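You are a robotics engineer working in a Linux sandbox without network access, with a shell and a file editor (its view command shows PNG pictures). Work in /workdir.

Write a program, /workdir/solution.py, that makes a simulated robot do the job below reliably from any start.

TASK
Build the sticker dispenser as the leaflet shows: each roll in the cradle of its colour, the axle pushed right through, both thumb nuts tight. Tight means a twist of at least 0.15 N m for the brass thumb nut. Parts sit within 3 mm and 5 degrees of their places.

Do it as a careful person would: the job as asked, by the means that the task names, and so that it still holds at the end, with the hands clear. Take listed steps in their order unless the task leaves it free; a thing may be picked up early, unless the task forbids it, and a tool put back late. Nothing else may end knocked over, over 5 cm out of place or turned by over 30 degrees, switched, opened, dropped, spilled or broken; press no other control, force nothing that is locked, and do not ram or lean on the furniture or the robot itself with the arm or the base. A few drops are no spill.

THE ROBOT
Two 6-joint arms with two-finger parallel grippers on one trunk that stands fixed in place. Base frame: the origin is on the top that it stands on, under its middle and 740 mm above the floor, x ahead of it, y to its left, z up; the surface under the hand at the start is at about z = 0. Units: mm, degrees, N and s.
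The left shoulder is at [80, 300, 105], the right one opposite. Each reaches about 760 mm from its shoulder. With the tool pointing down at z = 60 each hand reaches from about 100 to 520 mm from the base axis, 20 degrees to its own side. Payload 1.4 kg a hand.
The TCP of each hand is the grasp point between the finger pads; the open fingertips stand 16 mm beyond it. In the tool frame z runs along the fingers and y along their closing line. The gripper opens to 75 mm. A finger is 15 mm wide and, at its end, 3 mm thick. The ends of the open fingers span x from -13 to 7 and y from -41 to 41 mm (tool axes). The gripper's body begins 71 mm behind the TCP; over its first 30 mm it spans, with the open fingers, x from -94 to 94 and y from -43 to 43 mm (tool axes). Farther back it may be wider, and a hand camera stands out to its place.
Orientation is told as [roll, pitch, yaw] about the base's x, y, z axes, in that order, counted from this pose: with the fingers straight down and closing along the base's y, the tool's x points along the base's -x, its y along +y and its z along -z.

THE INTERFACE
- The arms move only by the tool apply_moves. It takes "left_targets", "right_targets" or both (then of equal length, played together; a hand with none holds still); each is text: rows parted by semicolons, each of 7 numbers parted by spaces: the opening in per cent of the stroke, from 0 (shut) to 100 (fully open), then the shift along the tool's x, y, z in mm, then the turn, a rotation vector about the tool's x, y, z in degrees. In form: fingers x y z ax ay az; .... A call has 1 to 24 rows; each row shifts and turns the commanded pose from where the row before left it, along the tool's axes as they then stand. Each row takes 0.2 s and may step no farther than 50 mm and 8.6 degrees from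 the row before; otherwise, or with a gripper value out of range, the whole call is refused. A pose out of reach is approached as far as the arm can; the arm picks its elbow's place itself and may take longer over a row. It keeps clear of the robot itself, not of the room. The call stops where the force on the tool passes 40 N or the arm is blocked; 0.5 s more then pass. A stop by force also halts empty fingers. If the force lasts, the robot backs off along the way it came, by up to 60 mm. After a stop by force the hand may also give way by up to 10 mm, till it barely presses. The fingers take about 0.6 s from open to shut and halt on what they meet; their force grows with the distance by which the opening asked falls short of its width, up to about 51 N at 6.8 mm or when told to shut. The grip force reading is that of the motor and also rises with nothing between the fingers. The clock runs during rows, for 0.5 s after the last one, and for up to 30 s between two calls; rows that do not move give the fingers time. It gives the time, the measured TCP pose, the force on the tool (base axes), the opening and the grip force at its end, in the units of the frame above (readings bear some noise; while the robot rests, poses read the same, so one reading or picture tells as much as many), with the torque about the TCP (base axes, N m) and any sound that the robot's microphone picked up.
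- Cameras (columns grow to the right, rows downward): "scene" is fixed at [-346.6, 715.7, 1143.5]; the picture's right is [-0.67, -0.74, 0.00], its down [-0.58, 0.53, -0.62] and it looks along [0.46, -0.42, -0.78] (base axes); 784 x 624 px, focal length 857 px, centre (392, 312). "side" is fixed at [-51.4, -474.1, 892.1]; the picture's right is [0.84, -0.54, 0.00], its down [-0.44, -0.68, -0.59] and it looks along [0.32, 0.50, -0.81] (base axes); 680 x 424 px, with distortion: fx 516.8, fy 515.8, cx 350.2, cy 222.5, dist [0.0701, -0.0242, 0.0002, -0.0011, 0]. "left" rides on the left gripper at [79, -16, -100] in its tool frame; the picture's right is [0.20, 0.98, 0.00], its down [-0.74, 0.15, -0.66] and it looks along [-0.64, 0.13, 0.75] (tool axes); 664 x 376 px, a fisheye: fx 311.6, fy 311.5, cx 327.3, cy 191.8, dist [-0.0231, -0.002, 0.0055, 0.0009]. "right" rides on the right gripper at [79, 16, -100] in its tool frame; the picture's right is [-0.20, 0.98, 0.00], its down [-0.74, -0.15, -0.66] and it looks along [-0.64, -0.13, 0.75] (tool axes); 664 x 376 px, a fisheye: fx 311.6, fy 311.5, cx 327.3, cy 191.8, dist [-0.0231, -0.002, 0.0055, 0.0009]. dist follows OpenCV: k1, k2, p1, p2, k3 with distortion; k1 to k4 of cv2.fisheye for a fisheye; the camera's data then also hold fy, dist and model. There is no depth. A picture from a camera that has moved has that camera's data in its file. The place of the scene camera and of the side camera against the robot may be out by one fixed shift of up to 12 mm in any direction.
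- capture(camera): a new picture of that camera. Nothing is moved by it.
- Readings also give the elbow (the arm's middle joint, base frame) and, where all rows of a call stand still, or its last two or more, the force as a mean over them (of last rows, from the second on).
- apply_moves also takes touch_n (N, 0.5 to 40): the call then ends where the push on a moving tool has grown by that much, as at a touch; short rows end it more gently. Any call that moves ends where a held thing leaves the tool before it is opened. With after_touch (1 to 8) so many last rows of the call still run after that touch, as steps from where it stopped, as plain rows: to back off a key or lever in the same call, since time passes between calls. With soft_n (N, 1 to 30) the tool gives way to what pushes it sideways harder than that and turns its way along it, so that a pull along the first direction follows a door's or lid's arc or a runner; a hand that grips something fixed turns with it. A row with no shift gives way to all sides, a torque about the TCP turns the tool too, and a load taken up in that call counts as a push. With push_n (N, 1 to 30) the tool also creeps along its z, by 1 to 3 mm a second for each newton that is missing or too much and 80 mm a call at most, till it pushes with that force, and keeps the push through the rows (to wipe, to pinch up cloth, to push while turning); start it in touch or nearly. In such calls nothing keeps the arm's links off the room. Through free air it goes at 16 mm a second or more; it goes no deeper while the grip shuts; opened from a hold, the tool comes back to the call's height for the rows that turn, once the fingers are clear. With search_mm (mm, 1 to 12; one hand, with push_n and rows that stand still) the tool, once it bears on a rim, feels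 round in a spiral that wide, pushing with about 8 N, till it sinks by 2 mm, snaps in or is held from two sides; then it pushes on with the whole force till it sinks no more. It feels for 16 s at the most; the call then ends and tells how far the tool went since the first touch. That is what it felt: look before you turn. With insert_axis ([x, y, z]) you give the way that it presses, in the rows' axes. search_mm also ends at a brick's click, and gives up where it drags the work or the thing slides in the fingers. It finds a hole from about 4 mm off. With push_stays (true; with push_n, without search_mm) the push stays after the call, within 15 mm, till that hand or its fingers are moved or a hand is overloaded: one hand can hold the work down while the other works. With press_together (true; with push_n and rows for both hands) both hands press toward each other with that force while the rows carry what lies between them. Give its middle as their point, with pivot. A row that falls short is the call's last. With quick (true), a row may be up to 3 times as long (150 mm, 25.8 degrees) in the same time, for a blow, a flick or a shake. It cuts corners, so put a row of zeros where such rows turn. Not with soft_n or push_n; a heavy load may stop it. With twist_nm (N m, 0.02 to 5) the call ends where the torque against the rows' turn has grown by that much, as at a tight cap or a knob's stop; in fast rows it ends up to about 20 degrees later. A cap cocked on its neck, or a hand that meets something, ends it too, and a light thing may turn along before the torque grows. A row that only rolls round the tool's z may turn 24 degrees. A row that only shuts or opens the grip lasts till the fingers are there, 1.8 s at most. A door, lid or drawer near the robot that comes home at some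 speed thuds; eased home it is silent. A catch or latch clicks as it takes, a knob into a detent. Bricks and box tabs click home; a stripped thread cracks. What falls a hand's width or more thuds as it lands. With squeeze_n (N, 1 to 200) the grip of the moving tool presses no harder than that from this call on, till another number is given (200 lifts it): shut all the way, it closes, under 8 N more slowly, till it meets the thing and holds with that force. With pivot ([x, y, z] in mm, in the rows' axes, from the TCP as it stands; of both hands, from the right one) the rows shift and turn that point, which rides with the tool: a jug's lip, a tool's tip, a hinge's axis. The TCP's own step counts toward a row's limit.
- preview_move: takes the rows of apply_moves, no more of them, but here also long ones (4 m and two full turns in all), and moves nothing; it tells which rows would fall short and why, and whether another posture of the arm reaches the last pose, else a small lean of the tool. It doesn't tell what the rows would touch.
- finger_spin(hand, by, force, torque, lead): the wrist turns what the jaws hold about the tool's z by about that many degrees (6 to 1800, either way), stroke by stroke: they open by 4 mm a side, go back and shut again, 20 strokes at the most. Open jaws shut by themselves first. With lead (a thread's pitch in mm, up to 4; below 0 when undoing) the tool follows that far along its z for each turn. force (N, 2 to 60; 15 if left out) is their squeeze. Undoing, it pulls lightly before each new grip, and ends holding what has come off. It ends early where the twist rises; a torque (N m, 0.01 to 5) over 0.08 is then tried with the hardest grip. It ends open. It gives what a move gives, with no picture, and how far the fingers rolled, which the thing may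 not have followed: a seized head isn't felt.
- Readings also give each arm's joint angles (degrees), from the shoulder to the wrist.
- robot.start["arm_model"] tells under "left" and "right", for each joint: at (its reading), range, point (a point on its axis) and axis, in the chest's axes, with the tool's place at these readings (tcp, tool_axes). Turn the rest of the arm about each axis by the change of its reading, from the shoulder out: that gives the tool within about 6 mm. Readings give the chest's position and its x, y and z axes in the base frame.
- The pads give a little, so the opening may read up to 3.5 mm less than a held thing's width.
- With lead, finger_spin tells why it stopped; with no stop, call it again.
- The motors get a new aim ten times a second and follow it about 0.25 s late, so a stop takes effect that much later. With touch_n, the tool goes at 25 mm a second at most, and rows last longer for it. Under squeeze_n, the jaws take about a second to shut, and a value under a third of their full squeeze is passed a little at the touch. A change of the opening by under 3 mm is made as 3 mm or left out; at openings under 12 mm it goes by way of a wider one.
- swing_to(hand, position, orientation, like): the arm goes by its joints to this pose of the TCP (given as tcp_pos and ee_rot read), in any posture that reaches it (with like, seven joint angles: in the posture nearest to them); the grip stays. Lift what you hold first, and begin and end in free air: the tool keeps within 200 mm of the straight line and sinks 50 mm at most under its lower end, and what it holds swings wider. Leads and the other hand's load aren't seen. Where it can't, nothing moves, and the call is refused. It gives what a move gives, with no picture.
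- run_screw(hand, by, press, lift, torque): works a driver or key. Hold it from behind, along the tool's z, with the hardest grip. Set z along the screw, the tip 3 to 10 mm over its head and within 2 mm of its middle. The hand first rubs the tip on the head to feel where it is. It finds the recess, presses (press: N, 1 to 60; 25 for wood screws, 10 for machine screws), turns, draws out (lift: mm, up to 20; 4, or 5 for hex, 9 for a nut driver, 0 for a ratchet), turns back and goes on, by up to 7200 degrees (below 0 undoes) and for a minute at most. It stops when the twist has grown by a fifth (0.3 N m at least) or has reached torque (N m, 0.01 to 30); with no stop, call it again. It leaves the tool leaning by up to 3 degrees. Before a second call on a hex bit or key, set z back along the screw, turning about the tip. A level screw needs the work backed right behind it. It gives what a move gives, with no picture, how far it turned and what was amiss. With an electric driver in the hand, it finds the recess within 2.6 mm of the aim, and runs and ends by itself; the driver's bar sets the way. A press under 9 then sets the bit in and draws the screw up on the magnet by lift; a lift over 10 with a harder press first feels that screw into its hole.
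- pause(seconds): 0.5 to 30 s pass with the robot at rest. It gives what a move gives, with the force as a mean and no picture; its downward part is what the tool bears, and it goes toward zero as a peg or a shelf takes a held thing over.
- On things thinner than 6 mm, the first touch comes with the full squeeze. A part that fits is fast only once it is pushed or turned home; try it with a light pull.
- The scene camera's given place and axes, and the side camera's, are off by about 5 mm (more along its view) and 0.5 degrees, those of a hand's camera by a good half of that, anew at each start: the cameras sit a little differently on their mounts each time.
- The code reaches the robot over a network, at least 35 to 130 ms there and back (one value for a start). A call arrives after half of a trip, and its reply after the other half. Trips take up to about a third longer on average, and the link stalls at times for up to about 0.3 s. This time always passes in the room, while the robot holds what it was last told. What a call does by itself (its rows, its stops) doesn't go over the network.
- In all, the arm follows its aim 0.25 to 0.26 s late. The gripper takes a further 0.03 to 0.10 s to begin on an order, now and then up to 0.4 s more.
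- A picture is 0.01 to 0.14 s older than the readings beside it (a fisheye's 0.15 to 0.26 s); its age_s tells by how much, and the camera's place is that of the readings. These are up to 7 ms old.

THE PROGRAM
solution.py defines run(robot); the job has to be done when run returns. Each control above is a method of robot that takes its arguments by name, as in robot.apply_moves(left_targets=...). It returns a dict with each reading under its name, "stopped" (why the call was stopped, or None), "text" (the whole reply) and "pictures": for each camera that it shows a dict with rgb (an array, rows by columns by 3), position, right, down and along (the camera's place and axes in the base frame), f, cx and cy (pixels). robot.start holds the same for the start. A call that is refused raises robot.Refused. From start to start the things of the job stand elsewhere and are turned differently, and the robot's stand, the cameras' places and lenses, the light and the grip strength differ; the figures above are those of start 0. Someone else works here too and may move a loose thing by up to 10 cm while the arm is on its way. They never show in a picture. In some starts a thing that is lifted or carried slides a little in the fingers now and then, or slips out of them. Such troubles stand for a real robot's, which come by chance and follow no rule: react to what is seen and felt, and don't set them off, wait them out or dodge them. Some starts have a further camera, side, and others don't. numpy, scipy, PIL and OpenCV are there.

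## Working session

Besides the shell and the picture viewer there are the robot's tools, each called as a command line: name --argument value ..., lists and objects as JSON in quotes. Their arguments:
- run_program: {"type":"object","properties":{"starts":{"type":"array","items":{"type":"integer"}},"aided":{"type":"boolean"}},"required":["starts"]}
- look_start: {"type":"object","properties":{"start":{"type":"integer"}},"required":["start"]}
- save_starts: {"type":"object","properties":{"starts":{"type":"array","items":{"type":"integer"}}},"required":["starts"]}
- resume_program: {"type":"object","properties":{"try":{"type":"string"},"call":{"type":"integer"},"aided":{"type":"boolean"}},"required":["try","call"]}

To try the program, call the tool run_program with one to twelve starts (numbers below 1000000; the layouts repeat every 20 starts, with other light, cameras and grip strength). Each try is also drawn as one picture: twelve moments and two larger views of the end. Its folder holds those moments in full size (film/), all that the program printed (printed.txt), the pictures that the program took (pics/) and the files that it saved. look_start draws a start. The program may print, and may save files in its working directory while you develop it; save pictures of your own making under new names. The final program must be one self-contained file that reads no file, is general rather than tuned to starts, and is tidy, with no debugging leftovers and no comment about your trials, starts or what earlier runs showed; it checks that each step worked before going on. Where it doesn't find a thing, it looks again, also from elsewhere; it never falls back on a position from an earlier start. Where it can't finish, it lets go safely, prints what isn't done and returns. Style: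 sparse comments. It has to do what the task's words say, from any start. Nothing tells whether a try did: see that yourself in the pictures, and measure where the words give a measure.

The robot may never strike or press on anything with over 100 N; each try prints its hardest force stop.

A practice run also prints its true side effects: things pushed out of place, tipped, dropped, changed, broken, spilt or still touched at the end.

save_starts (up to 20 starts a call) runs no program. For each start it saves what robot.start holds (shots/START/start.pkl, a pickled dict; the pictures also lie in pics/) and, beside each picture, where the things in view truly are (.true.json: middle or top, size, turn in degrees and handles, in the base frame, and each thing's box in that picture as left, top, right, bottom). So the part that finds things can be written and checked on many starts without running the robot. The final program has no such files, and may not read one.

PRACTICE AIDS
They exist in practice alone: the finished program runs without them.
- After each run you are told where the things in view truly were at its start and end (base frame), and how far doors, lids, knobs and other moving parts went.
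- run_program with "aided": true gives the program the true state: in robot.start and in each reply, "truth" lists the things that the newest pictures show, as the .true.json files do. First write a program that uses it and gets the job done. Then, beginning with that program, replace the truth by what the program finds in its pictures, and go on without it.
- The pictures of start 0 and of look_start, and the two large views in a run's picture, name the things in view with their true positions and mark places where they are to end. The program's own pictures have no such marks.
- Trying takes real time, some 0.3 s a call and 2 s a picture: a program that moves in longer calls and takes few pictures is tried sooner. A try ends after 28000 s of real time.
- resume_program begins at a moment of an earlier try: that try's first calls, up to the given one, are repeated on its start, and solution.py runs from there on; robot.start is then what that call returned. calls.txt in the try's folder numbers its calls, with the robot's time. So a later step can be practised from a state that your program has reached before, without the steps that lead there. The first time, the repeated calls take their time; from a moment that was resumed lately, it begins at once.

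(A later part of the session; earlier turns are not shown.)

```bash
cd /workdir && cat src/a_geom.py src/d_models.py src/f_arm.py
```

```text
import contextlib
import copy
import heapq
import itertools

import cv2
import numpy as np
from scipy.spatial import ConvexHull
from scipy.spatial.transform import Rotation

X, Y, Z = np.eye(3)


# ---------------------------------------------------------------- geometry

def turn(vector):
    return Rotation.from_rotvec(np.radians(vector)).as_matrix()


def turn_of(R):
    return np.degrees(Rotation.from_matrix(R).as_rotvec())


def pose(p=(0, 0, 0), R=np.eye(3)):
    T = np.eye(4)
    T[:3, :3], T[:3, 3] = R, p
    return T


def inv(T):
    return pose(-T[:3, :3].T @ T[:3, 3], T[:3, :3].T)


def act(T, points):
    return np.asarray(points, float) @ T[:3, :3].T + T[:3, 3]


def shifted(T, by):
    return pose(by) @ T


def nudge(step):
    return pose(step[:3], turn(step[3:]))


def gap(A, B):
    """Shift and turn that lead from pose A to pose B, in the outer frame."""
    return np.r_[B[:3, 3] - A[:3, 3], turn_of(B[:3, :3] @ A[:3, :3].T)]


def moved(T, step):
    return pose(T[:3, 3] + step[:3], turn(step[3:]) @ T[:3, :3])


def norm(v):
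    return np.linalg.norm(v, axis=-1)


def unit(v):
    return v / (norm(v)[..., None] + 1e-12)


def angle(a, b):
    return np.degrees(np.arccos(np.clip(unit(np.asarray(a)) @ unit(np.asarray(b)), -1, 1)))


def poses_of(points, rotations):
    points, rotations = np.asarray(points, float), np.asarray(rotations, float)
    T = np.tile(np.eye(4), np.broadcast_shapes(points.shape[:-1], rotations.shape[:-2]) + (1, 1))
    T[..., :3, :3], T[..., :3, 3] = rotations, points
    return T


def box(xs, ys, zs):
    return np.array(list(itertools.product(xs, ys, zs)), float)


def prism(outline_xz, ys):
    return np.array([(x, y, z) for y in ys for x, z in outline_xz], float)


def ring(centre, axis, radius, n=32):
    a = np.arange(n) * 2 * np.pi / n
    u = unit(np.cross(axis, Z if abs(axis[2]) < 0.9 else X))
    return np.asarray(centre) + radius * (np.outer(np.cos(a), u) + np.outer(np.sin(a), np.cross(axis, u)))


def lathe(centre, axis, profile, n=32):
    return np.vstack([ring(np.asarray(centre) + h * axis, axis, r, n) for h, r in profile])


# ---------------------------------------------------------------- shapes
# Places are in the kit's frame: origin under the middle of the cradles, y along the axle, z up from the table.

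BOARD_TOP, SLOT_FLOOR, WEDGE_TOP, AXLE_LEVEL, SHOULDER_TOP, STUD_TOP = 12.0, 22.0, 37.0, 57.5, 37.8, 51.8
BOARD_X, BOARD_Y, BASE_X, BASE_Y = (-139.5, 178.5), (-439.5, 439.5), (-75.6, 49.5), (-129.6, 129.6)
SLOTS = 33.0 * np.arange(-3, 4)
CRADLES = dict(zip(('orange', 'red', 'blue', 'green', 'yellow', 'purple'), 33.0 * (np.arange(6) - 2.5)))
STUDS = np.array([(-62.0, -114.0), (-62.0, 114.0)])
RACK = [np.array([60.0, 176.0 + 39 * k, 36.0]) for k in range(7)]
AXLE_REST, BAR_REST = (130.0, 0.0, 27.5), (-80.0, 295.0, 26.6)
PEGS = [(-100.0, -260.0), (-100.0, -340.0)]
CHOCKS = list(itertools.product((-15.0, 95.0), (-215.0, -300.0, -385.0)))
KNUCKLE = -10.4


def on_base(place, within=0.0):
    return BASE_X[0] - within < place[0] < BASE_X[1] + within and abs(place[1]) < BASE_Y[1] + within


def mirrored(outline, middle=0.0):
    return [[(middle + s * x, z) for x, z in outline] for s in (1, -1)]


def build_base():
    """The base's lower edges are left out, since its shadow blurs them."""
    base = Shape().solid(box(BASE_X, BASE_Y, (BOARD_TOP, 21.6)), DARK, 2).solid(box((-46, 46), (-113, 113), (19, 29.6)))
    base.rows = [row for row in base.rows if base.corners[list(row[:2]), 2].max() > BOARD_TOP]
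    for y in CRADLES.values():
        for outline in mirrored([(9.8, 29.85), (25.9, 30.1), (25.9, 36.9), (19.4, 36.8)]):
            base.solid(prism(outline, (y - 11, y + 11)), VIVID, 2)
    for x, y in STUDS:
        base.solid(lathe((x, y, 0), Z, [(21.6, 7), (SHOULDER_TOP, 7)], 24), PLAIN, 1.5, True)
        base.solid(lathe((x, y, 0), Z, [(SHOULDER_TOP - 1, 3), (49.6, 3), (STUD_TOP, 2)], 16), PLAIN, 1)
    return base.done()


def build_board():
    board = Shape().solid(box(BOARD_X, BOARD_Y, (BOARD_TOP - 0.3, BOARD_TOP)), PLAIN, 6, hides=False)
    for x, y in CHOCKS:
        for outline in mirrored([(10, 12), (25.5, 12), (25.5, 19.3), (19.4, 18.5)], x):
            board.solid(prism(outline, (y - 10.8, y + 10.8)), VIVID, 3)
    for x in (35, 85):
        board.solid(box((x - 4.8, x + 4.8), (162, 424), (BOARD_TOP, 22)), VIVID, 3)
    for y in (-60, 80):
        for outline in mirrored([(0, 12), (16, 12), (16, 29.2), (5.3, 29.2), (0, 22)], 130):
            board.solid(prism(outline, (y - 4.85, y + 4.85)), VIVID, 2)
    for y in (220, 370):
        board.solid(box((-99.6, -60.4), (y - 4.5, y + 4.5), (BOARD_TOP, 24.2)), VIVID, 2)
    return board.done()


def build_surroundings():
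    """The table and the board, both a little low so that fingers may skim them; pegs, leaflet, tray, wall and shelves."""
    room = Shape().solid(box((-900, 900), (-1200, 1200), (-50, -3))).solid(box(BOARD_X, BOARD_Y, (-3, BOARD_TOP - 3)))
    for x, y in PEGS:
        room.solid(lathe((x, y, 0), Z, [(BOARD_TOP - 3, 2.3), (20, 2.3)], 8))
    room.solid(prism([(183, 0), (235, 290), (330, 290), (330, 0)], (-225, 225)))
    room.solid(box((-900, 900), (-790, -690), (0, 1200))).solid(box((400, 900), (-690, 700), (0, 1200)))
    return room.solid(box((-185, 200), (-680, -463), (0, 62))).done()


def build_plate():
    outline = sum(mirrored([(38, -24), (40, -20.6), (40, -8.3), (16, 24)]), [])
    plate = Shape().solid(prism(outline, (-1.5, 1.5)), PLAIN, 2, True)
    for s in (1, -1):
        plate.rim(ring((0, 1.5 * s, 11.5), Y, 4.9, 16), s * Y, PLAIN)
        for x, z, facing in ((16, 24, (0.45, 0, 0.9)), (40, -8.3, (0.95, 0, 0.3))):
            plate.rim(np.linspace((s * x, -0.7, z), (s * x, 0.7, z), 6), np.multiply(facing, (s, 1, 1)), PLAIN)
    return plate.done()


def build_roll():
    roll = Shape().solid(lathe((0, 0, 0), Y, [(-11, 27.85), (11, 27.85)], 48), PLAIN, 3, True)
    for s in (1, -1):
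        roll.rim(ring((0, 11 * s, 0), Y, 12.7, 20), s * Y, PLAIN)
        roll.paint(lathe((0, 11 * s, 0), Y, [(0, 17), (0, 24)], 16), s * Y)
    return roll.paint(ring((0, 0, 0), Y, 27.85), ring((0, 0, 0), Y, 1)).done()


def build_axle():
    axle = Shape().solid(lathe((0, 0, 0), Y, [(-103, 3.85), (116.5, 3.85), (123, 1.6)], 16), PLAIN, 2)
    axle.solid(lathe((0, 0, 0), Y, [(-122.3, 9.8), (-101.6, 9.8)], 32), VIVID, 1.5)
    for y in (-118, -112, -106):
        axle.paint(ring((0, y, 0), Y, 9.8, 20), ring((0, 0, 0), Y, 1, 20))
    return axle.done()


def build_bar():
    bar = Shape().solid(box((-10, 10), (-126, 126), (-2.3, 2.3)), PLAIN, 2.5, True)
    for y, s in itertools.product((-114, 114), (1, -1)):
        bar.rim(ring((0, y, 2.3 * s), Z, 3.55, 20), s * Z, PLAIN)
    return bar.done()


def build_nut():
    nut = Shape().solid(lathe((0, 0, 0), Z, [(-6, 11), (6, 11)], 40), PLAIN, 1.5, True)
    for s in (1, -1):
        nut.rim(ring((0, 0, 6 * s), Z, 3, 12), s * Z, PLAIN)
        nut.paint(lathe((0, 0, 6 * s), Z, [(0, 6), (0, 9)], 12), s * Z)
    return nut.paint(ring((0, 0, 0), Z, 11, 24), ring((0, 0, 0), Z, 1, 24)).done()


def build_finger(way, near):
    """A finger whose pad lies in y = 0; the one on the camera's side has a thicker root."""
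    tip = [(6.2, 0, 15.3), (-4.6, 0, 15.3), (6.2, 2.9, 15.3), (-4.6, 2, 15.3), (-18.5, 0.3, 1.4)]
    middle = [(6, 0.6, KNUCKLE), (-27.5, 0.6, KNUCKLE), (6, 7.5, KNUCKLE), (-27.5, 5, KNUCKLE)]
    root = [(8.9, 3.8, -56), (-69, 3.8, -56), (8.9, 26.2, -62) if near else (8.9, 21.6, -53.4), (-69, 15, -56)]
    finger = Shape().solid(np.array(tip + middle) * [1, way, 1], DARK, 1).solid(np.array(middle + root) * [1, way, 1], DARK, 1.5)
    return finger.solid(box((-60, 10), (2 * way, 24 * way), (-75, -60 if near else -55))).done()


BASE, BOARD, ROOM = build_base(), build_board(), build_surroundings()
PALM = Shape().solid(box((-94, 10), (-46, 46), (-101, -68))).solid(lathe((-44, 0, 0), Z, [(-190, 36), (-101, 36)], 10)).done()
CAMERA_BODY = Shape().solid(prism([(0, -101), (0, -125), (80, -135), (104, -108), (88, -86), (55, -90)], (-40, 40))).done()
PLATE, ROLL, AXLE, BAR, NUT = build_plate(), build_roll(), build_axle(), build_bar(), build_nut()


# ---------------------------------------------------------------- one arm

class Trouble(Exception):
    """A step did not work; the caller may look again and retry."""


class Dropped(Trouble):
    pass


class Arm:
    STROKE = 75.5
    SHAKE = np.array([1, 1, -1, 1, -1, 1])

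    def __init__(self, robot, side, belief):
        self.robot, self.side, self.belief = robot, side, belief
        s = 1 if side == 'left' else -1
        axes = np.array([(0.2029 * s, 0.9792, 0), (-0.7385, 0.153 * s, -0.6566), (-0.643, 0.1333 * s, 0.7542)]).T
        self.mount = pose((78.6, -16.3 * s, -100), Rotation.from_matrix(axes).as_matrix())
        self.fingers = [(build_finger(way, way != s), way) for way in (1, -1)]
        self.finger_skins = [(finger.skin(3.5, 10, 16), way) for finger, way in self.fingers]
        self.palm_skin = np.vstack([PALM.skin(16), CAMERA_BODY.skin(14)])
        self.droop = np.zeros(6)
        self.heading = np.zeros(6)
        self.q = None
        self.note(robot.start)
        self.lens = {**robot.start['pictures'][side], 'rgb': np.zeros_like(robot.start['pictures'][side]['rgb'])}
        self.command, self.opening = self.reading, self.width
        self.part = self.grip = self.hold = None
        self.sure, self.shunned = True, []
        self.balance = np.ones(3)

    def note(self, reply):
        self.reply = reply
        self.reading = pose(reply[self.side + '_tcp_pos'], attitude(*reply[self.side + '_ee_rot']))
        self.width = reply[self.side + '_width']
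        q = joints(self.side, self.reading)
        if self.q is not None:
            self.belief.drift(self.side, abs(q - self.q))
            self.droop *= np.exp(-abs(q - self.q).max() / 25)
        self.q = q

    @property
    def T(self):
        return self.belief.frames(self.side, self.q)[-1]

    def aim(self, T):
        return self.belief.readings(self.side, T)[0]

    def solids(self, T, width):
        return [(finger, T @ pose((0, way * width / 2, 0))) for finger, way in self.fingers] + [(PALM, T)]

    def skin(self, width, load=False):
        """Points on the hand and on what it holds, and the extra berth that each needs."""
        hand = np.vstack([skin + (0, way * width / 2, 0) for skin, way in self.finger_skins] + [self.palm_skin])
        held = act(self.hold, self.part.skin) if load and self.part else np.zeros((0, 3))
        return np.vstack([hand, held]), np.r_[np.clip(-(hand[:, 2] + 25) / 12, 0, 5), np.zeros(len(held))]

    def _send(self, poses, **options):
        """Plays the poses; True if the twist given among the options ended the move."""
        for first in range(0, len(poses), 24):
            rows = []
            for T in poses[first:first + 24]:
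                step = gap(np.eye(4), inv(self.command) @ T).round(4)
                self.command = self.command @ nudge(step)
                rows.append(' '.join(f'{v:.4f}' for v in (min(100, 100 * self.opening / self.STROKE), *step)))
            try:
                self.note(self.robot.apply_moves(**{self.side + '_targets': ';'.join(rows)}, **options))
                halt = self.reply['stopped'] or ('out of reach' if 'out of reach' in self.reply['text'] else None)
            except self.robot.Refused as refusal:
                halt = str(refusal)
            short = gap(self.command, self.reading)
            if halt:
                self.command, self.heading = self.reading, np.zeros(6)
            if self.part and not self.holding():
                raise Dropped(f'the {self.part.name} slipped out')
            if halt and 'twist_nm' in options and 'torque grew' in halt:
                return True
            if halt == 'out of reach' and norm(short[:3]) < 10 and norm(short[3:]) < 5:
                self.sync()
            elif halt:
                raise Trouble(f'the {self.side} arm halted: {halt}')
        return False

    def holding(self):
        return self.width > self.part.grip_width - max(1.2, min(6, self.part.grip_width / 3))

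    def pinches(self, hold):
        """Whether the pads would touch the part if it sat in the hand like this."""
        x, y, z = act(hold, self.part.skin).T
        return ((abs(y) > self.width / 2 - 2) & (abs(z - 2) < 16) & (x < 9) & (x > z - 24)).any()

    @staticmethod
    def lag(q):
        """By how much friction holds each joint behind its command."""
        return np.array([0.22, 0.51 + 0.06 * abs(Belief.loads(q)[0]), 0.54, 0.37, 0.34, 0.37])

    def drive(self, qs, **options):
        poses, last = [], self.command
        for q in qs:
            sag = np.eye(6)[1] * (0.04 * Belief.loads(q)[0] + 0.15 * bool(self.part))
            T = chain(self.side, np.clip(q - sag - self.droop, LOWEST - 1, HIGHEST + 1))[-1]
            step = gap(last, T)
            n = int(max(norm(step[:3]) / 49, norm(step[3:]) / 8.5)) + 1
            poses += [moved(last, step * (k + 1) / n) for k in range(n)]
            last = T
        return self._send(poses, **options)

    def follow(self, qs, rest=0):
        """Goes through the joint readings, leading each joint by what its friction holds back."""
        led, last = [], self.q
        for q in qs:
            self.heading = np.clip(self.heading + (q - last) / 0.35, -1, 1)
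            led.append(q + self.lag(q) * self.heading)
            last = q
        self.drive(led + led[-1:] * rest)

    def line(self, T, pace=6.0, rest=0):
        """A straight move at so many millimetres a row."""
        start = self.T
        step = gap(start, T)
        shares = eased(max(norm(step[:3]) / pace, norm(step[3:]) / 4))
        self.follow([self.aim(moved(start, step * share)) for share in shares], rest)

    def shake(self, T, size=1.0, rows=12):
        """Swings the command about T less and less, which leaves each joint in the middle of its friction."""
        q = self.aim(T)
        sizes = np.r_[np.linspace(2.3 * size, 0.4, rows - 1) * (-1.0) ** np.arange(rows - 1), 0]
        self.drive([q + s * self.SHAKE * (self.lag(q) + 0.05) for s in sizes])
        self.belief.drift(self.side, np.array([0.5, 0, 0, 0, 0, 0]))
        self.heading = np.zeros(6)
        return q - self.q

    def miss(self, T, within, points):
        """How far the tool's points are from where they are at T, in units of the tolerance."""
        return max((abs(act(T, points) - act(self.T, points)) / within).max(), norm(gap(self.T, T)[3:]) / 1.2)

    def settle(self, T, within, points=(0, 0, 0), tries=3):
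        """Brings the tool to T in free air."""
        if self.miss(T, np.maximum(within, 3), points) > 1:
            self.line(T)
        for _ in range(tries):
            if self.miss(T, within, points) > 1:
                self.droop = np.clip(self.droop - 0.5 * self.shake(T), -1.5, 1.5)

    def sync(self):
        """Relative moves let the robot's commanded pose stray from the one kept here; a swing on the spot sets it anew."""
        rot = Rotation.from_matrix(self.command[:3, :3] @ DOWN).as_euler('xyz', degrees=True)
        with contextlib.suppress(self.robot.Refused):
            self.note(self.robot.swing_to(hand=self.side, position=self.command[:3, 3].tolist(), orientation=rot.tolist(),
                                          like=self.reply[self.side + '_joint angles']))

    def allowed(self, q):
        """Close to its own body, only the robot can tell whether it would go there."""
        if own_room(self.side, q) > 8:
            return True
        step = gap(np.eye(4), inv(self.command) @ chain(self.side, q)[-1])
        try:
            text = self.robot.preview_move(**{self.side + '_targets': ' '.join(f'{v:.3f}' for v in (50, *step))})['text']
        except self.robot.Refused:
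            return False
        return 'fall short' not in text or 'another posture' in text

    def set_opening(self, width, **options):
        self.opening = min(width, self.STROKE)
        self._send([self.command] * 2, **options)


def eased(rows):
    """Shares of the way after each row, for a move that speeds up and slows down."""
    n = int(np.ceil(rows + 1.2))
    speeds = np.minimum(np.minimum(np.arange(n) + 0.8, n - np.arange(n) - 0.4), 2)
    return np.cumsum(speeds) / speeds.sum()
```

```bash
cd /workdir && cat src/i_scene.py src/j_plan.py
```

```text
# ---------------------------------------------------------------- the scene: what stands where, and getting about in it

PARKED = {'left': np.array([20.0, -20, 95, 80, 0, 0]), 'right': np.array([-20.0, -20, 95, 80, 0, 0])}
STAND = Shape().solid(box((24, 96), (200, 400), (-3, 3))).solid(box((24, 96), (-400, -200), (-3, 3)))
STAND = STAND.solid(lathe((0, 0, 0), Z, [(0, 60), (45, 60)], 16)).solid(lathe((0, 0, 0), Z, [(45, 38), (90, 38)], 12)).done()
BOARD_COLOUR = np.array([1.08, 1.02, 0.90])
LEANS = np.array([attitude(r, p, 0) @ turn(Z * y) for r in range(-45, 46, 15) for p in range(-45, 46, 15) for y in range(0, 360, 30)])
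AIMS = [(unit(np.array([-0.42, side, 0.9])), far, cost + 1.5 * abs(side))
        for side in (0, 0.6, -0.6) for far, cost in ((1, 0), (1.25, 0.6), (1.55, 1.5))]
FAR, CRUISE = 30.0, 78.0
DETOURS = [(0, 0), (110, 0), (135, 0), (160, 0), (200, 0), (160, 50), (240, 0), (220, 70), (160, -50), (220, -80), (280, 100), (160, -130)]


def back(T, by):
    return T @ pose((0, 0, -by))


def up(T, by):
    return shifted(T, Z * by)


def limbs(frames):
    shoulder, elbow, wrist, hand = frames[1:5, :3, 3]
    return [(frames[0, :3, 3] * (1, 1, 0), frames[0, :3, 3], 38), (shoulder, elbow, 36), (elbow, wrist, 38), (wrist, hand, 36)]


class Obstacles:
    def __init__(self, solids, rods=(), balls=None):
        self.planes, corners, self.rods, self.balls = [], [], rods, balls
        for shape, T in solids:
            for (planes, _, _), faces in zip(shape.solids, shape.faces):
                self.planes.append(planes @ inv(T))
                corners.append(act(T, faces.reshape(-1, 3)))
        self.low, self.high = np.array([c.min(0) for c in corners]), np.array([c.max(0) for c in corners])

    def clearance(self, points, berth=0.0):
        reach = FAR + np.max(berth)
        room, low, high = np.full(len(points), reach), self.low - reach, self.high + reach
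        for k in np.flatnonzero(((low < points.max(0)) & (high > points.min(0))).all(1)):
            near = np.flatnonzero(((points > low[k]) & (points < high[k])).all(1))
            room[near] = np.minimum(room[near], (points[near] @ self.planes[k][:, :3].T + self.planes[k][:, 3]).max(1))
        for a, b, radius in self.rods:
            room = np.minimum(room, off_segment(points, a, b) - radius)
        return min(FAR, (room - berth).min())


class Scene:
    def __init__(self, robot):
        self.robot, self.belief = robot, Belief()
        self.arms = [Arm(robot, side, self.belief) for side in ('left', 'right')]
        self.parts, self.board = [], np.eye(4)

    def other(self, arm):
        return self.arms[arm is self.arms[0]]

    def obstacles(self, arm=None, without=None, reserved=()):
        """All that stands about; if an arm is named, also its partner, as it stands and at the reserved readings."""
        base = self.belief.base()
        solids = [(BASE, np.eye(4)), (BOARD, self.board), (ROOM, self.board), (STAND, base)]
        solids += [(p.shape, p.T) for p in self.parts if p.T is not None and p is not without]
        rods = [(act(base, (0, 0, 85)), act(base, (-100, 0, 900)), 30)]
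        if arm is None:
            return Obstacles(solids, rods)
        partner = self.other(arm)
        for q in (partner.q, *reserved):
            frames = self.belief.frames(partner.side, q)
            solids += partner.solids(frames[-1], partner.width) + [(CAMERA_BODY, frames[-1])]
            solids += [(partner.part.shape, frames[-1] @ partner.hold)] if partner.part else []
            rods += limbs(frames)
        return Obstacles(solids, rods, np.vstack([body(partner.side, q) for q in (partner.q, *reserved)]))

    def clearance(self, arm, q, obstacles, width, load=False):
        frames = self.belief.frames(arm.side, q)
        points, berth = arm.skin(width, load)
        points = act(frames[-1], points)
        links = np.vstack([np.linspace(a, b, 6) for a, b, _ in limbs(frames)[2:]])
        room = min(0.65 * (own_room(arm.side, q) + 14), obstacles.clearance(points, berth), obstacles.clearance(links, 38))
        if obstacles.balls is not None:
            own = body(arm.side, q)[:, None]
            room = min(room, (norm(own[..., :3] - obstacles.balls[:, :3]) - own[..., 3] - obstacles.balls[:, 3]).min() - 22)
        return room

    # ------------------------------------------------------------ travel

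    def _raised(self, arm, q, level, pull):
        T = chain(arm.side, q)[-1]
        inward = unit((FOOT[arm.side] - T[:3, 3]) * (1, 1, 0))
        T = shifted(T, Z * max(0, level - T[2, 3]) + inward * pull)
        return np.clip(joints(arm.side, T), LOWEST + 2, HIGHEST - 2)

    @staticmethod
    def _rows(arm, a, b):
        tools = [chain(arm.side, q)[-1] for q in np.linspace(a, b, 5)]
        steps = np.array([gap(A, B) for A, B in zip(tools, tools[1:])])
        return 4 * max(norm(steps[:, :3]).max() / 38, norm(steps[:, 3:]).max() / 7.6)

    def _slack(self, arm, probes, obstacles, want):
        """By how much a way keeps clearer than it must; near its ends it may come as close as they do."""
        width = arm.width if arm.part else max(arm.width, arm.opening)
        rooms = np.array([self.clearance(arm, q, obstacles, width, True) for q in probes])
        tools = np.array([self.belief.frames(arm.side, q)[-1] for q in probes])
        lows = placed(tools, arm.skin(width, True)[0][::3])[..., 2].min(1)
        needs, floor = want, CRUISE
        for end in (0, -1):
            way = tools[:, :3, 3] - tools[end, :3, 3]
            needs = np.minimum(needs, rooms[end] + 0.15 * norm(way) - 2)
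            floor = np.minimum(floor, lows[end] + 0.7 * norm(way[:, :2]) - 25)
        return min((rooms - needs).min(), (lows - floor).min() / 10)

    def way(self, arm, q, want=14.0):
        """The lowest way to the joint readings that keeps clear of everything, or None."""
        obstacles, ways = self.obstacles(arm), []
        for level, pull in DETOURS:
            stops = [arm.q, self._raised(arm, arm.q, level, pull), self._raised(arm, q, level, pull), q]
            legs = [(a, b, self._rows(arm, a, b)) for a, b in zip(stops, stops[1:]) if abs(a - b).max() > 0.05]
            if not legs:
                return [q]
            probes = np.vstack([np.linspace(a, b, int(rows * 2.5) + 2) for a, b, rows in legs])
            ways.append((self._slack(arm, probes, obstacles, want), legs))
            if ways[-1][0] > 0:
                break
        slack, legs = max(ways, key=lambda way: way[0])
        return [a + (b - a) * share for a, b, rows in legs for share in eased(rows)] if slack > 4 - want else None

    def travel(self, arm, q):
        arm.sync()
        way = self.way(arm, q)
        if way is None:
            raise Trouble(f'there is no free way for the {arm.side} arm')
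        arm.follow(way, rest=2)

    def park(self, arm):
        if abs(arm.q - PARKED[arm.side]).max() > 5:
            self.travel(arm, PARKED[arm.side])

    # ------------------------------------------------------------ looking

    def blockers(self, arm=None, T=None, width=None):
        """What hides things, with the arm's hand at T."""
        found = [(BASE, np.eye(4), -0.2), (BOARD, self.board, -0.2), (ROOM, self.board, 0.0)]
        found += [(p.shape, p.T, 0.7) for p in self.parts if p.T is not None]
        for hand in self.arms:
            own = hand is arm
            at = T if own else hand.T
            found += [(shape, S, 1.2 if own else 3.0) for shape, S in hand.solids(at, width if own and width else hand.width)]
            found += [] if own else [(CAMERA_BODY, at, 5.0)]
            found += [(hand.part.shape, at @ hand.hold, 1.0)] if hand.part else []
        return found

    def place_view(self, view, arm, T):
        view.T, view.tool, view.blockers = T @ arm.mount, T, self.blockers(arm, T)

    def snap(self, arm):
        view = View(self.robot.capture(camera=arm.side)['pictures'][arm.side])
        self.place_view(view, arm, arm.T)
        view.balance = arm.balance
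        return view

    def look(self, arm):
        view = self.snap(arm)
        self.localise(view, arm)
        return view

    def localise(self, view, arm, guess=None):
        """Corrects the hand's pose by the edges of base and board in its picture.

        Where a free fit explains the picture clearly better than the belief allows, the belief is loosened.
        """
        kit, doubt = BASE.beside(BOARD, self.board), self.belief.doubt(arm.side, arm.q)[1]
        shift, tilt = np.sqrt([np.linalg.eigvalsh(part)[-1] for part in (doubt[:3, :3], doubt[3:, 3:])])
        starts = [np.eye(4) if guess is None else guess]
        fit = align([view], kit, np.eye(4), doubt, view.tool, (5, 4, 3, 2, 2), starts[0])
        span = np.clip(2.5 * (tilt + shift / 4), 3.5 * (fit.share < 0.6), 8)
        if span > 1.6:
            poses = around(starts[0], view.T, (0, 0, 8, span, span, max(1.5, 2 * tilt)), (1, 1, 8, 0.5, 0.5, 1.5))
            starts.append(poses[search([view], kit, poses, 2, 200).argmax()])
        loose = doubt + np.diag([5, 5, 5, 2, 2, 2]) ** 2
        free = max((align([view], kit, np.eye(4), loose, view.tool, (6, 6, 5, 5, 4, 3, 2, 2), start) for start in starts), key=lambda f: f.share)
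        if guess is None and self.follow_base(view, free):
            self.place_view(view, arm, arm.T)
            return self.localise(view, arm, free.T)
        for loosened in range(5):
            if free.share < max(0.5, fit.share * (1.04 + 8 / (fit.count + 1))):
                break
            if loosened:
                self.belief.loosen(arm.side, 0.004 * 4 ** loosened)
            fit = align([view], kit, np.eye(4), self.belief.doubt(arm.side, arm.q)[1], view.tool, (4, 3, 2, 2), free.T)
        view.located = fit.share > 0.45 and fit.count > 30
        if view.located:
            self.belief.learn(arm.side, arm.q, inv(fit.T) @ view.tool, fit.spread)
            self.place_view(view, arm, inv(fit.T) @ view.tool)
            arm.balance = self.white_balance(view)
        return fit

    def base_slip(self, view, joint):
        """The board's step, seen from the base, where base and board fit the view clearly better apart; else None."""
        fits, loose, flat = [], (8, 8, 5, 2, 2, 4), [0, 1, 5]
        for shape, T in ((BASE, np.eye(4)), (BOARD, self.board)):
            fit = align([view], shape, joint.T @ T, loose, np.eye(4), (4, 3, 2, 2))
            if fit.shown < 70:
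                return None
            if fit.share < 0.55:
                poses = around(joint.T @ T, joint.T, (16, 16, 0, 0, 0, 7), (2, 2, 1, 1, 1, 1))
                start = poses[search([view], shape, poses, 2, 150).argmax()]
                fit = max(fit, align([view], shape, start, loose, np.eye(4), (4, 3, 2, 2)), key=lambda f: f.share)
            fits.append(fit)
        base, board = fits
        weights, step = np.linalg.inv(base.spread + board.spread)[flat], np.zeros(6)
        step[flat] = np.linalg.solve(weights[:, flat], weights @ gap(np.eye(4), inv(base.T) @ board.T @ inv(self.board)))
        if min(base.share, board.share) < 0.55 or norm(step * (1, 1, 0, 0, 0, 2)) < 1.2:
            return None
        kept, slid = (align([view], BASE.beside(BOARD, T @ self.board), base.T, loose, np.eye(4), (3, 2, 2)) for T in (np.eye(4), nudge(step)))
        return step if slid.lead > max(kept.lead, joint.lead) + 12 + 0.04 * joint.shown else None

    def follow_base(self, view, joint):
        """If the base has slid, keeps the frame with it by shifting all else the other way."""
        step = self.base_slip(view, joint)
        if step is not None:
            self.board = nudge(step) @ self.board
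            self.belief.unsettle(step)
            for part in self.parts:
                if part.T is not None and not on_base(part.T[:3, 3]):
                    part.T = part.last = nudge(step) @ part.T
        return step is not None

    @staticmethod
    def white_balance(view):
        points = box(np.arange(-130, 171, 15), np.arange(-430, 431, 15), [BOARD_TOP + 0.5])
        colours = view.colours(view.pixels(points[view.shows(points)]))
        if len(colours) > 30:
            board = np.median(colours / (colours.mean(1, keepdims=True) + 1e-3), axis=0)
            view.balance, view.tints = np.clip(BOARD_COLOUR / board, 0.75, 1.3), {}
        return view.balance

    def calibrate_camera(self, arm, views):
        """Finds how the camera sits on the hand from the outlines of the fingers."""
        fingers = Shape()
        for finger, way in arm.fingers:
            for faces, look in zip(finger.faces, (DARK, DARK, None)):
                fingers.solid(np.unique(faces.reshape(-1, 3), axis=0) + (0, way * arm.width / 2, 0), look, 1.2)
        fingers.rows = [row for row in fingers.rows if (fingers.corners[list(row[:2]), 2] != KNUCKLE).any()]
        views = [copy.copy(view) for view in views]
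        for view in views:
            view.T, view.blockers = arm.mount, [(PALM, pose((4, 0, 5)), 0.0)]
        poses = around(np.eye(4), np.eye(4), (12, 12, 12, 0, 0, 0), (2, 1, 2, 1, 1, 1))
        start = poses[search(views, fingers.done(), poses, 2.5, 150).argmax()]
        fit = align(views, fingers, np.eye(4), (3, 3, 3, 0.25, 0.25, 0.25), arm.mount, (6, 4, 3, 2, 2), start)
        if fit.share > 0.55:
            arm.mount = inv(fit.T) @ arm.mount
        return fit

    def viewpoints(self, arm, points, distance, seen, skip=None, along=None, reserved=()):
        """Yields joint readings from which the arm's camera shows the points, the best first, with the line of sight.

        The line is unlike those already seen along, and as near as may be to the axis `along`.
        """
        points = np.asarray(points, float).reshape(-1, 3)
        turns = np.vstack([LEANS] * len(AIMS))
        sights = np.vstack([LEANS @ aim for aim, _, _ in AIMS])
        ranges, costs = (np.repeat([aim[k] for aim in AIMS], len(LEANS)) for k in (1, 2))
        stand = poses_of(points.mean(0) - sights * distance * ranges[:, None] - turns @ arm.mount[:3, 3], turns)
        qs, spares = self.belief.readings(arm.side, stand)
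        costs = costs + 2 * (1 + sights[:, 2]) + 2 * (1 + turns[:, 2, 2]) + abs(qs - arm.q).max(1) / 100
        for direction in seen:
            costs += 3 * np.clip(1 - norm(sights - direction) / 0.6, 0, 1)
        if along is not None:
            costs += 7 * np.maximum(0.7 - abs(sights @ along), 0)
        usable = np.flatnonzero((spares > 3) & (stand[:, 2, 3] > CRUISE + 20))
        obstacles, probe, rated = self.obstacles(arm, reserved=reserved), View(arm.lens), []
        for k in [*usable[np.argsort(costs[usable])[:900]], None]:
            while rated and (k is None or rated[0][0] <= costs[k]):
                best = heapq.heappop(rated)[1]
                yield qs[best], sights[best]
            if k is not None and self.clearance(arm, qs[k], obstacles, arm.opening, True) > 20:
                probe.T, probe.blockers = stand[k] @ arm.mount, self.blockers(arm, stand[k], arm.opening)
                heapq.heappush(rated, (costs[k] + 8 * (1 - probe.shows(points, skip).mean()), k))

    def face(self, arm, points, distance, seen=None, **wishes):
        arm.opening, seen = arm.STROKE, [] if seen is None else seen
        arm.sync()
        for q, sight in itertools.islice(self.viewpoints(arm, points, distance, seen, **wishes), 8):
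            way = self.way(arm, q)
            if way is not None:
                seen.append(sight)
                return arm.follow(way, rest=2)
        raise Trouble(f'the {arm.side} arm has no place to look from')

    def inspect(self, arm, points, distance, seen=None, **wishes):
        self.face(arm, points, distance, seen, **wishes)
        return self.look(arm)

    # ------------------------------------------------------------ finding the kit

    @staticmethod
    def spot_cradles(view):
        """The kit's pose as the view shows it, by the row of coloured cradles, or None."""
        xs, ys, step, best = np.arange(-240, 241, 2.0), np.arange(-420, 421, 2.0), 2, (0, None)
        for yaw in range(-24, 25, 4):
            R = turn(Z * yaw)
            pixels = view.pixels(np.stack(np.meshgrid(xs, ys, [34.0], indexing='ij'), -1)[:, :, 0] @ R.T)
            total = 0
            for colour, y in CRADLES.items():
                tint = view.colours(pixels, view.tint(colour)) * view.inside(pixels)
                tint = cv2.blur(cv2.dilate(tint, np.ones((3, 3))), (11, 9))
                total += np.minimum(*(np.roll(tint, (-x // step, -round(y / step)), (0, 1)) for x in (18, -18)))
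            i, j = np.unravel_index(total.argmax(), total.shape)
            best = max(best, (total[i, j], pose(R @ (xs[i], ys[j], 0), R)), key=lambda b: b[0])
        return best[1] if best[0] > 2.6 else None

    def orient(self, arm, first):
        """Calibrates the arm's camera and finds the kit with it."""
        seen = []
        views = [View(self.robot.start['pictures'][arm.side])] if arm.width > 74 else []
        for y in (0, 0, 110, -110, 0):
            spots = box((-30, 30), (y - 100, y, y + 100), [WEDGE_TOP + 5])
            self.face(arm, spots, 300 if first else 250, seen)
            view = self.snap(arm)
            views.append(view)
            if self.calibrate_camera(arm, views).share <= 0.55:
                continue
            self.place_view(view, arm, arm.T)
            kit = self.spot_cradles(view)
            if kit is not None and first:
                self.belief.kit = self.belief.kit @ kit
                self.place_view(view, arm, arm.T)
                kit = np.eye(4)
            if kit is not None:
                self.localise(view, arm, kit)
                if view.located:
                    return view
        raise Trouble(f'the {arm.side} camera does not find the base')


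# ---------------------------------------------------------------- choosing hand and grip

def stretch(q):
    """The cost of a nearly straight elbow, at which the arm sags and misses most."""
    return (np.maximum(0, 60 - q[..., 2]) / 12) ** 2


class Reach:
    """How well an arm can take or leave a part at one place, for each of the part's grips."""

    def __init__(self, scene, arm, part, T, taking, obstacles, passing=lambda tools: [up(tools, 25)], extra=lambda tools: 0, grips=None):
        self.scene, self.arm, self.grips, self.taking, self.obstacles = scene, arm, grips or part.grips, taking, obstacles
        self.places = T @ part.twins
        tools = self.places[:, None] @ np.array([grip.T for grip in self.grips])
        self.qs, spares = scene.belief.readings(arm.side, np.array([tools, back(tools, 42), *passing(tools)]))
        spares = spares.min(0)
        lean = np.degrees(np.arccos(np.clip(-tools[..., 2, 2], -1, 1)))
        self.costs = (lean / 30) ** 2 + (np.maximum(0, 11 - spares) / 7) ** 2 + 0.2 * (self.qs[0, ..., 5] / 118) ** 2
        self.costs += stretch(self.qs[0]) * (0.4 if taking else 1) + extra(tools)
        self.costs += sum(1.5 * np.exp(-(abs(self.qs[0] - q).max(-1) / 14) ** 2) for q in arm.shunned)
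        self.costs[(spares < 1.5) | (lean > 80)] = np.inf
        self.known = {}

    def best(self, g):
        """The cost of grip g, with the part's pose that goes with it."""
        if g not in self.known:
            grip, best, least = self.grips[g], (np.inf, None), -1.5 * self.taking
            for k in np.argsort(self.costs[:, g])[:16]:
                if self.costs[k, g] >= best[0]:
                    break
                room = self.scene.clearance(self.arm, self.qs[0, k, g], self.obstacles, grip.width) if grip.width > 50 else FAR
                for q in [self.qs[0, k, g], self.qs[:2, k, g].mean(0), *self.qs[1:, k, g]]:
                    if room > least:
                        room = min(room, self.scene.clearance(self.arm, q, self.obstacles, grip.wide if self.taking else grip.loose))
                cost = self.costs[k, g] + (max(0, 5 - room) / 3) ** 2 + 4 * (room < 0)
                cost += max(0, 8 - own_room(self.arm.side, self.qs[0, k, g])) / 6
                if room > least and cost < best[0] and self.arm.allowed(self.qs[0, k, g]):
                    best = cost, self.places[k]
            self.known[g] = best
        return self.known[g]


class Move:
    def __init__(self, cost=np.inf, arm=None, grip=None, start=None, end=None):
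        self.cost, self.arm, self.grip, self.start, self.end, self.final = cost, arm, grip, start, end, True


def least_costs(take, leave):
    return take.costs.min(0) + leave.costs.min(0) + [grip.cost for grip in take.grips]


def link(take, leave, below=np.inf):
    """The cheapest move by one grip from one place to the other."""
    best, least = Move(), least_costs(take, leave)
    for g in np.argsort(least):
        if least[g] >= min(best.cost, below):
            break
        if take.best(g)[0] < np.inf:
            cost = take.best(g)[0] + leave.best(g)[0] + take.grips[g].cost
            if cost < best.cost:
                best = Move(cost, take.arm, take.grips[g], take.best(g)[1], leave.best(g)[1])
    return best


def plan(scene, part, goal, stations, detour=3.0, **ending):
    """The first move toward the goal, directly or by way of a station where the part is gripped anew."""
    obstacles = scene.obstacles(without=part)
    takes = [Reach(scene, arm, part, part.T, True, obstacles) for arm in scene.arms]
    ends = [Reach(scene, arm, part, goal, False, obstacles, **ending) for arm in scene.arms]
    move = min((link(take, end) for take, end in zip(takes, ends)), key=lambda m: m.cost)
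    cost, relays = move.cost, []
    for station in stations if cost > detour + 0.5 else ():
        leaves = [Reach(scene, arm, part, station, False, obstacles) for arm in scene.arms]
        for (take, leave), (again, end) in itertools.product(zip(takes, leaves), zip(leaves, ends)):
            again = copy.copy(again)
            again.taking, again.known = True, {}
            relays.append((least_costs(take, leave).min() + least_costs(again, end).min() + detour, take, leave, again, end))
    for least, take, leave, again, end in sorted(relays, key=lambda r: r[0])[:40]:
        if least < cost - 0.2:
            first = link(take, leave, cost - detour)
            both = first.cost + detour + (link(again, end, cost - detour - first.cost).cost if first.arm else 0)
            if both < cost:
                move, cost, first.final = first, both, False
    if move.arm is None and relays:
        move = min((link(take, leave) for _, take, leave, _, _ in relays[::2]), key=lambda m: m.cost)
        move.final = False
    if move.arm is None:
        raise Trouble(f'no hand can bring the {part.name} to its place')
    return move
```

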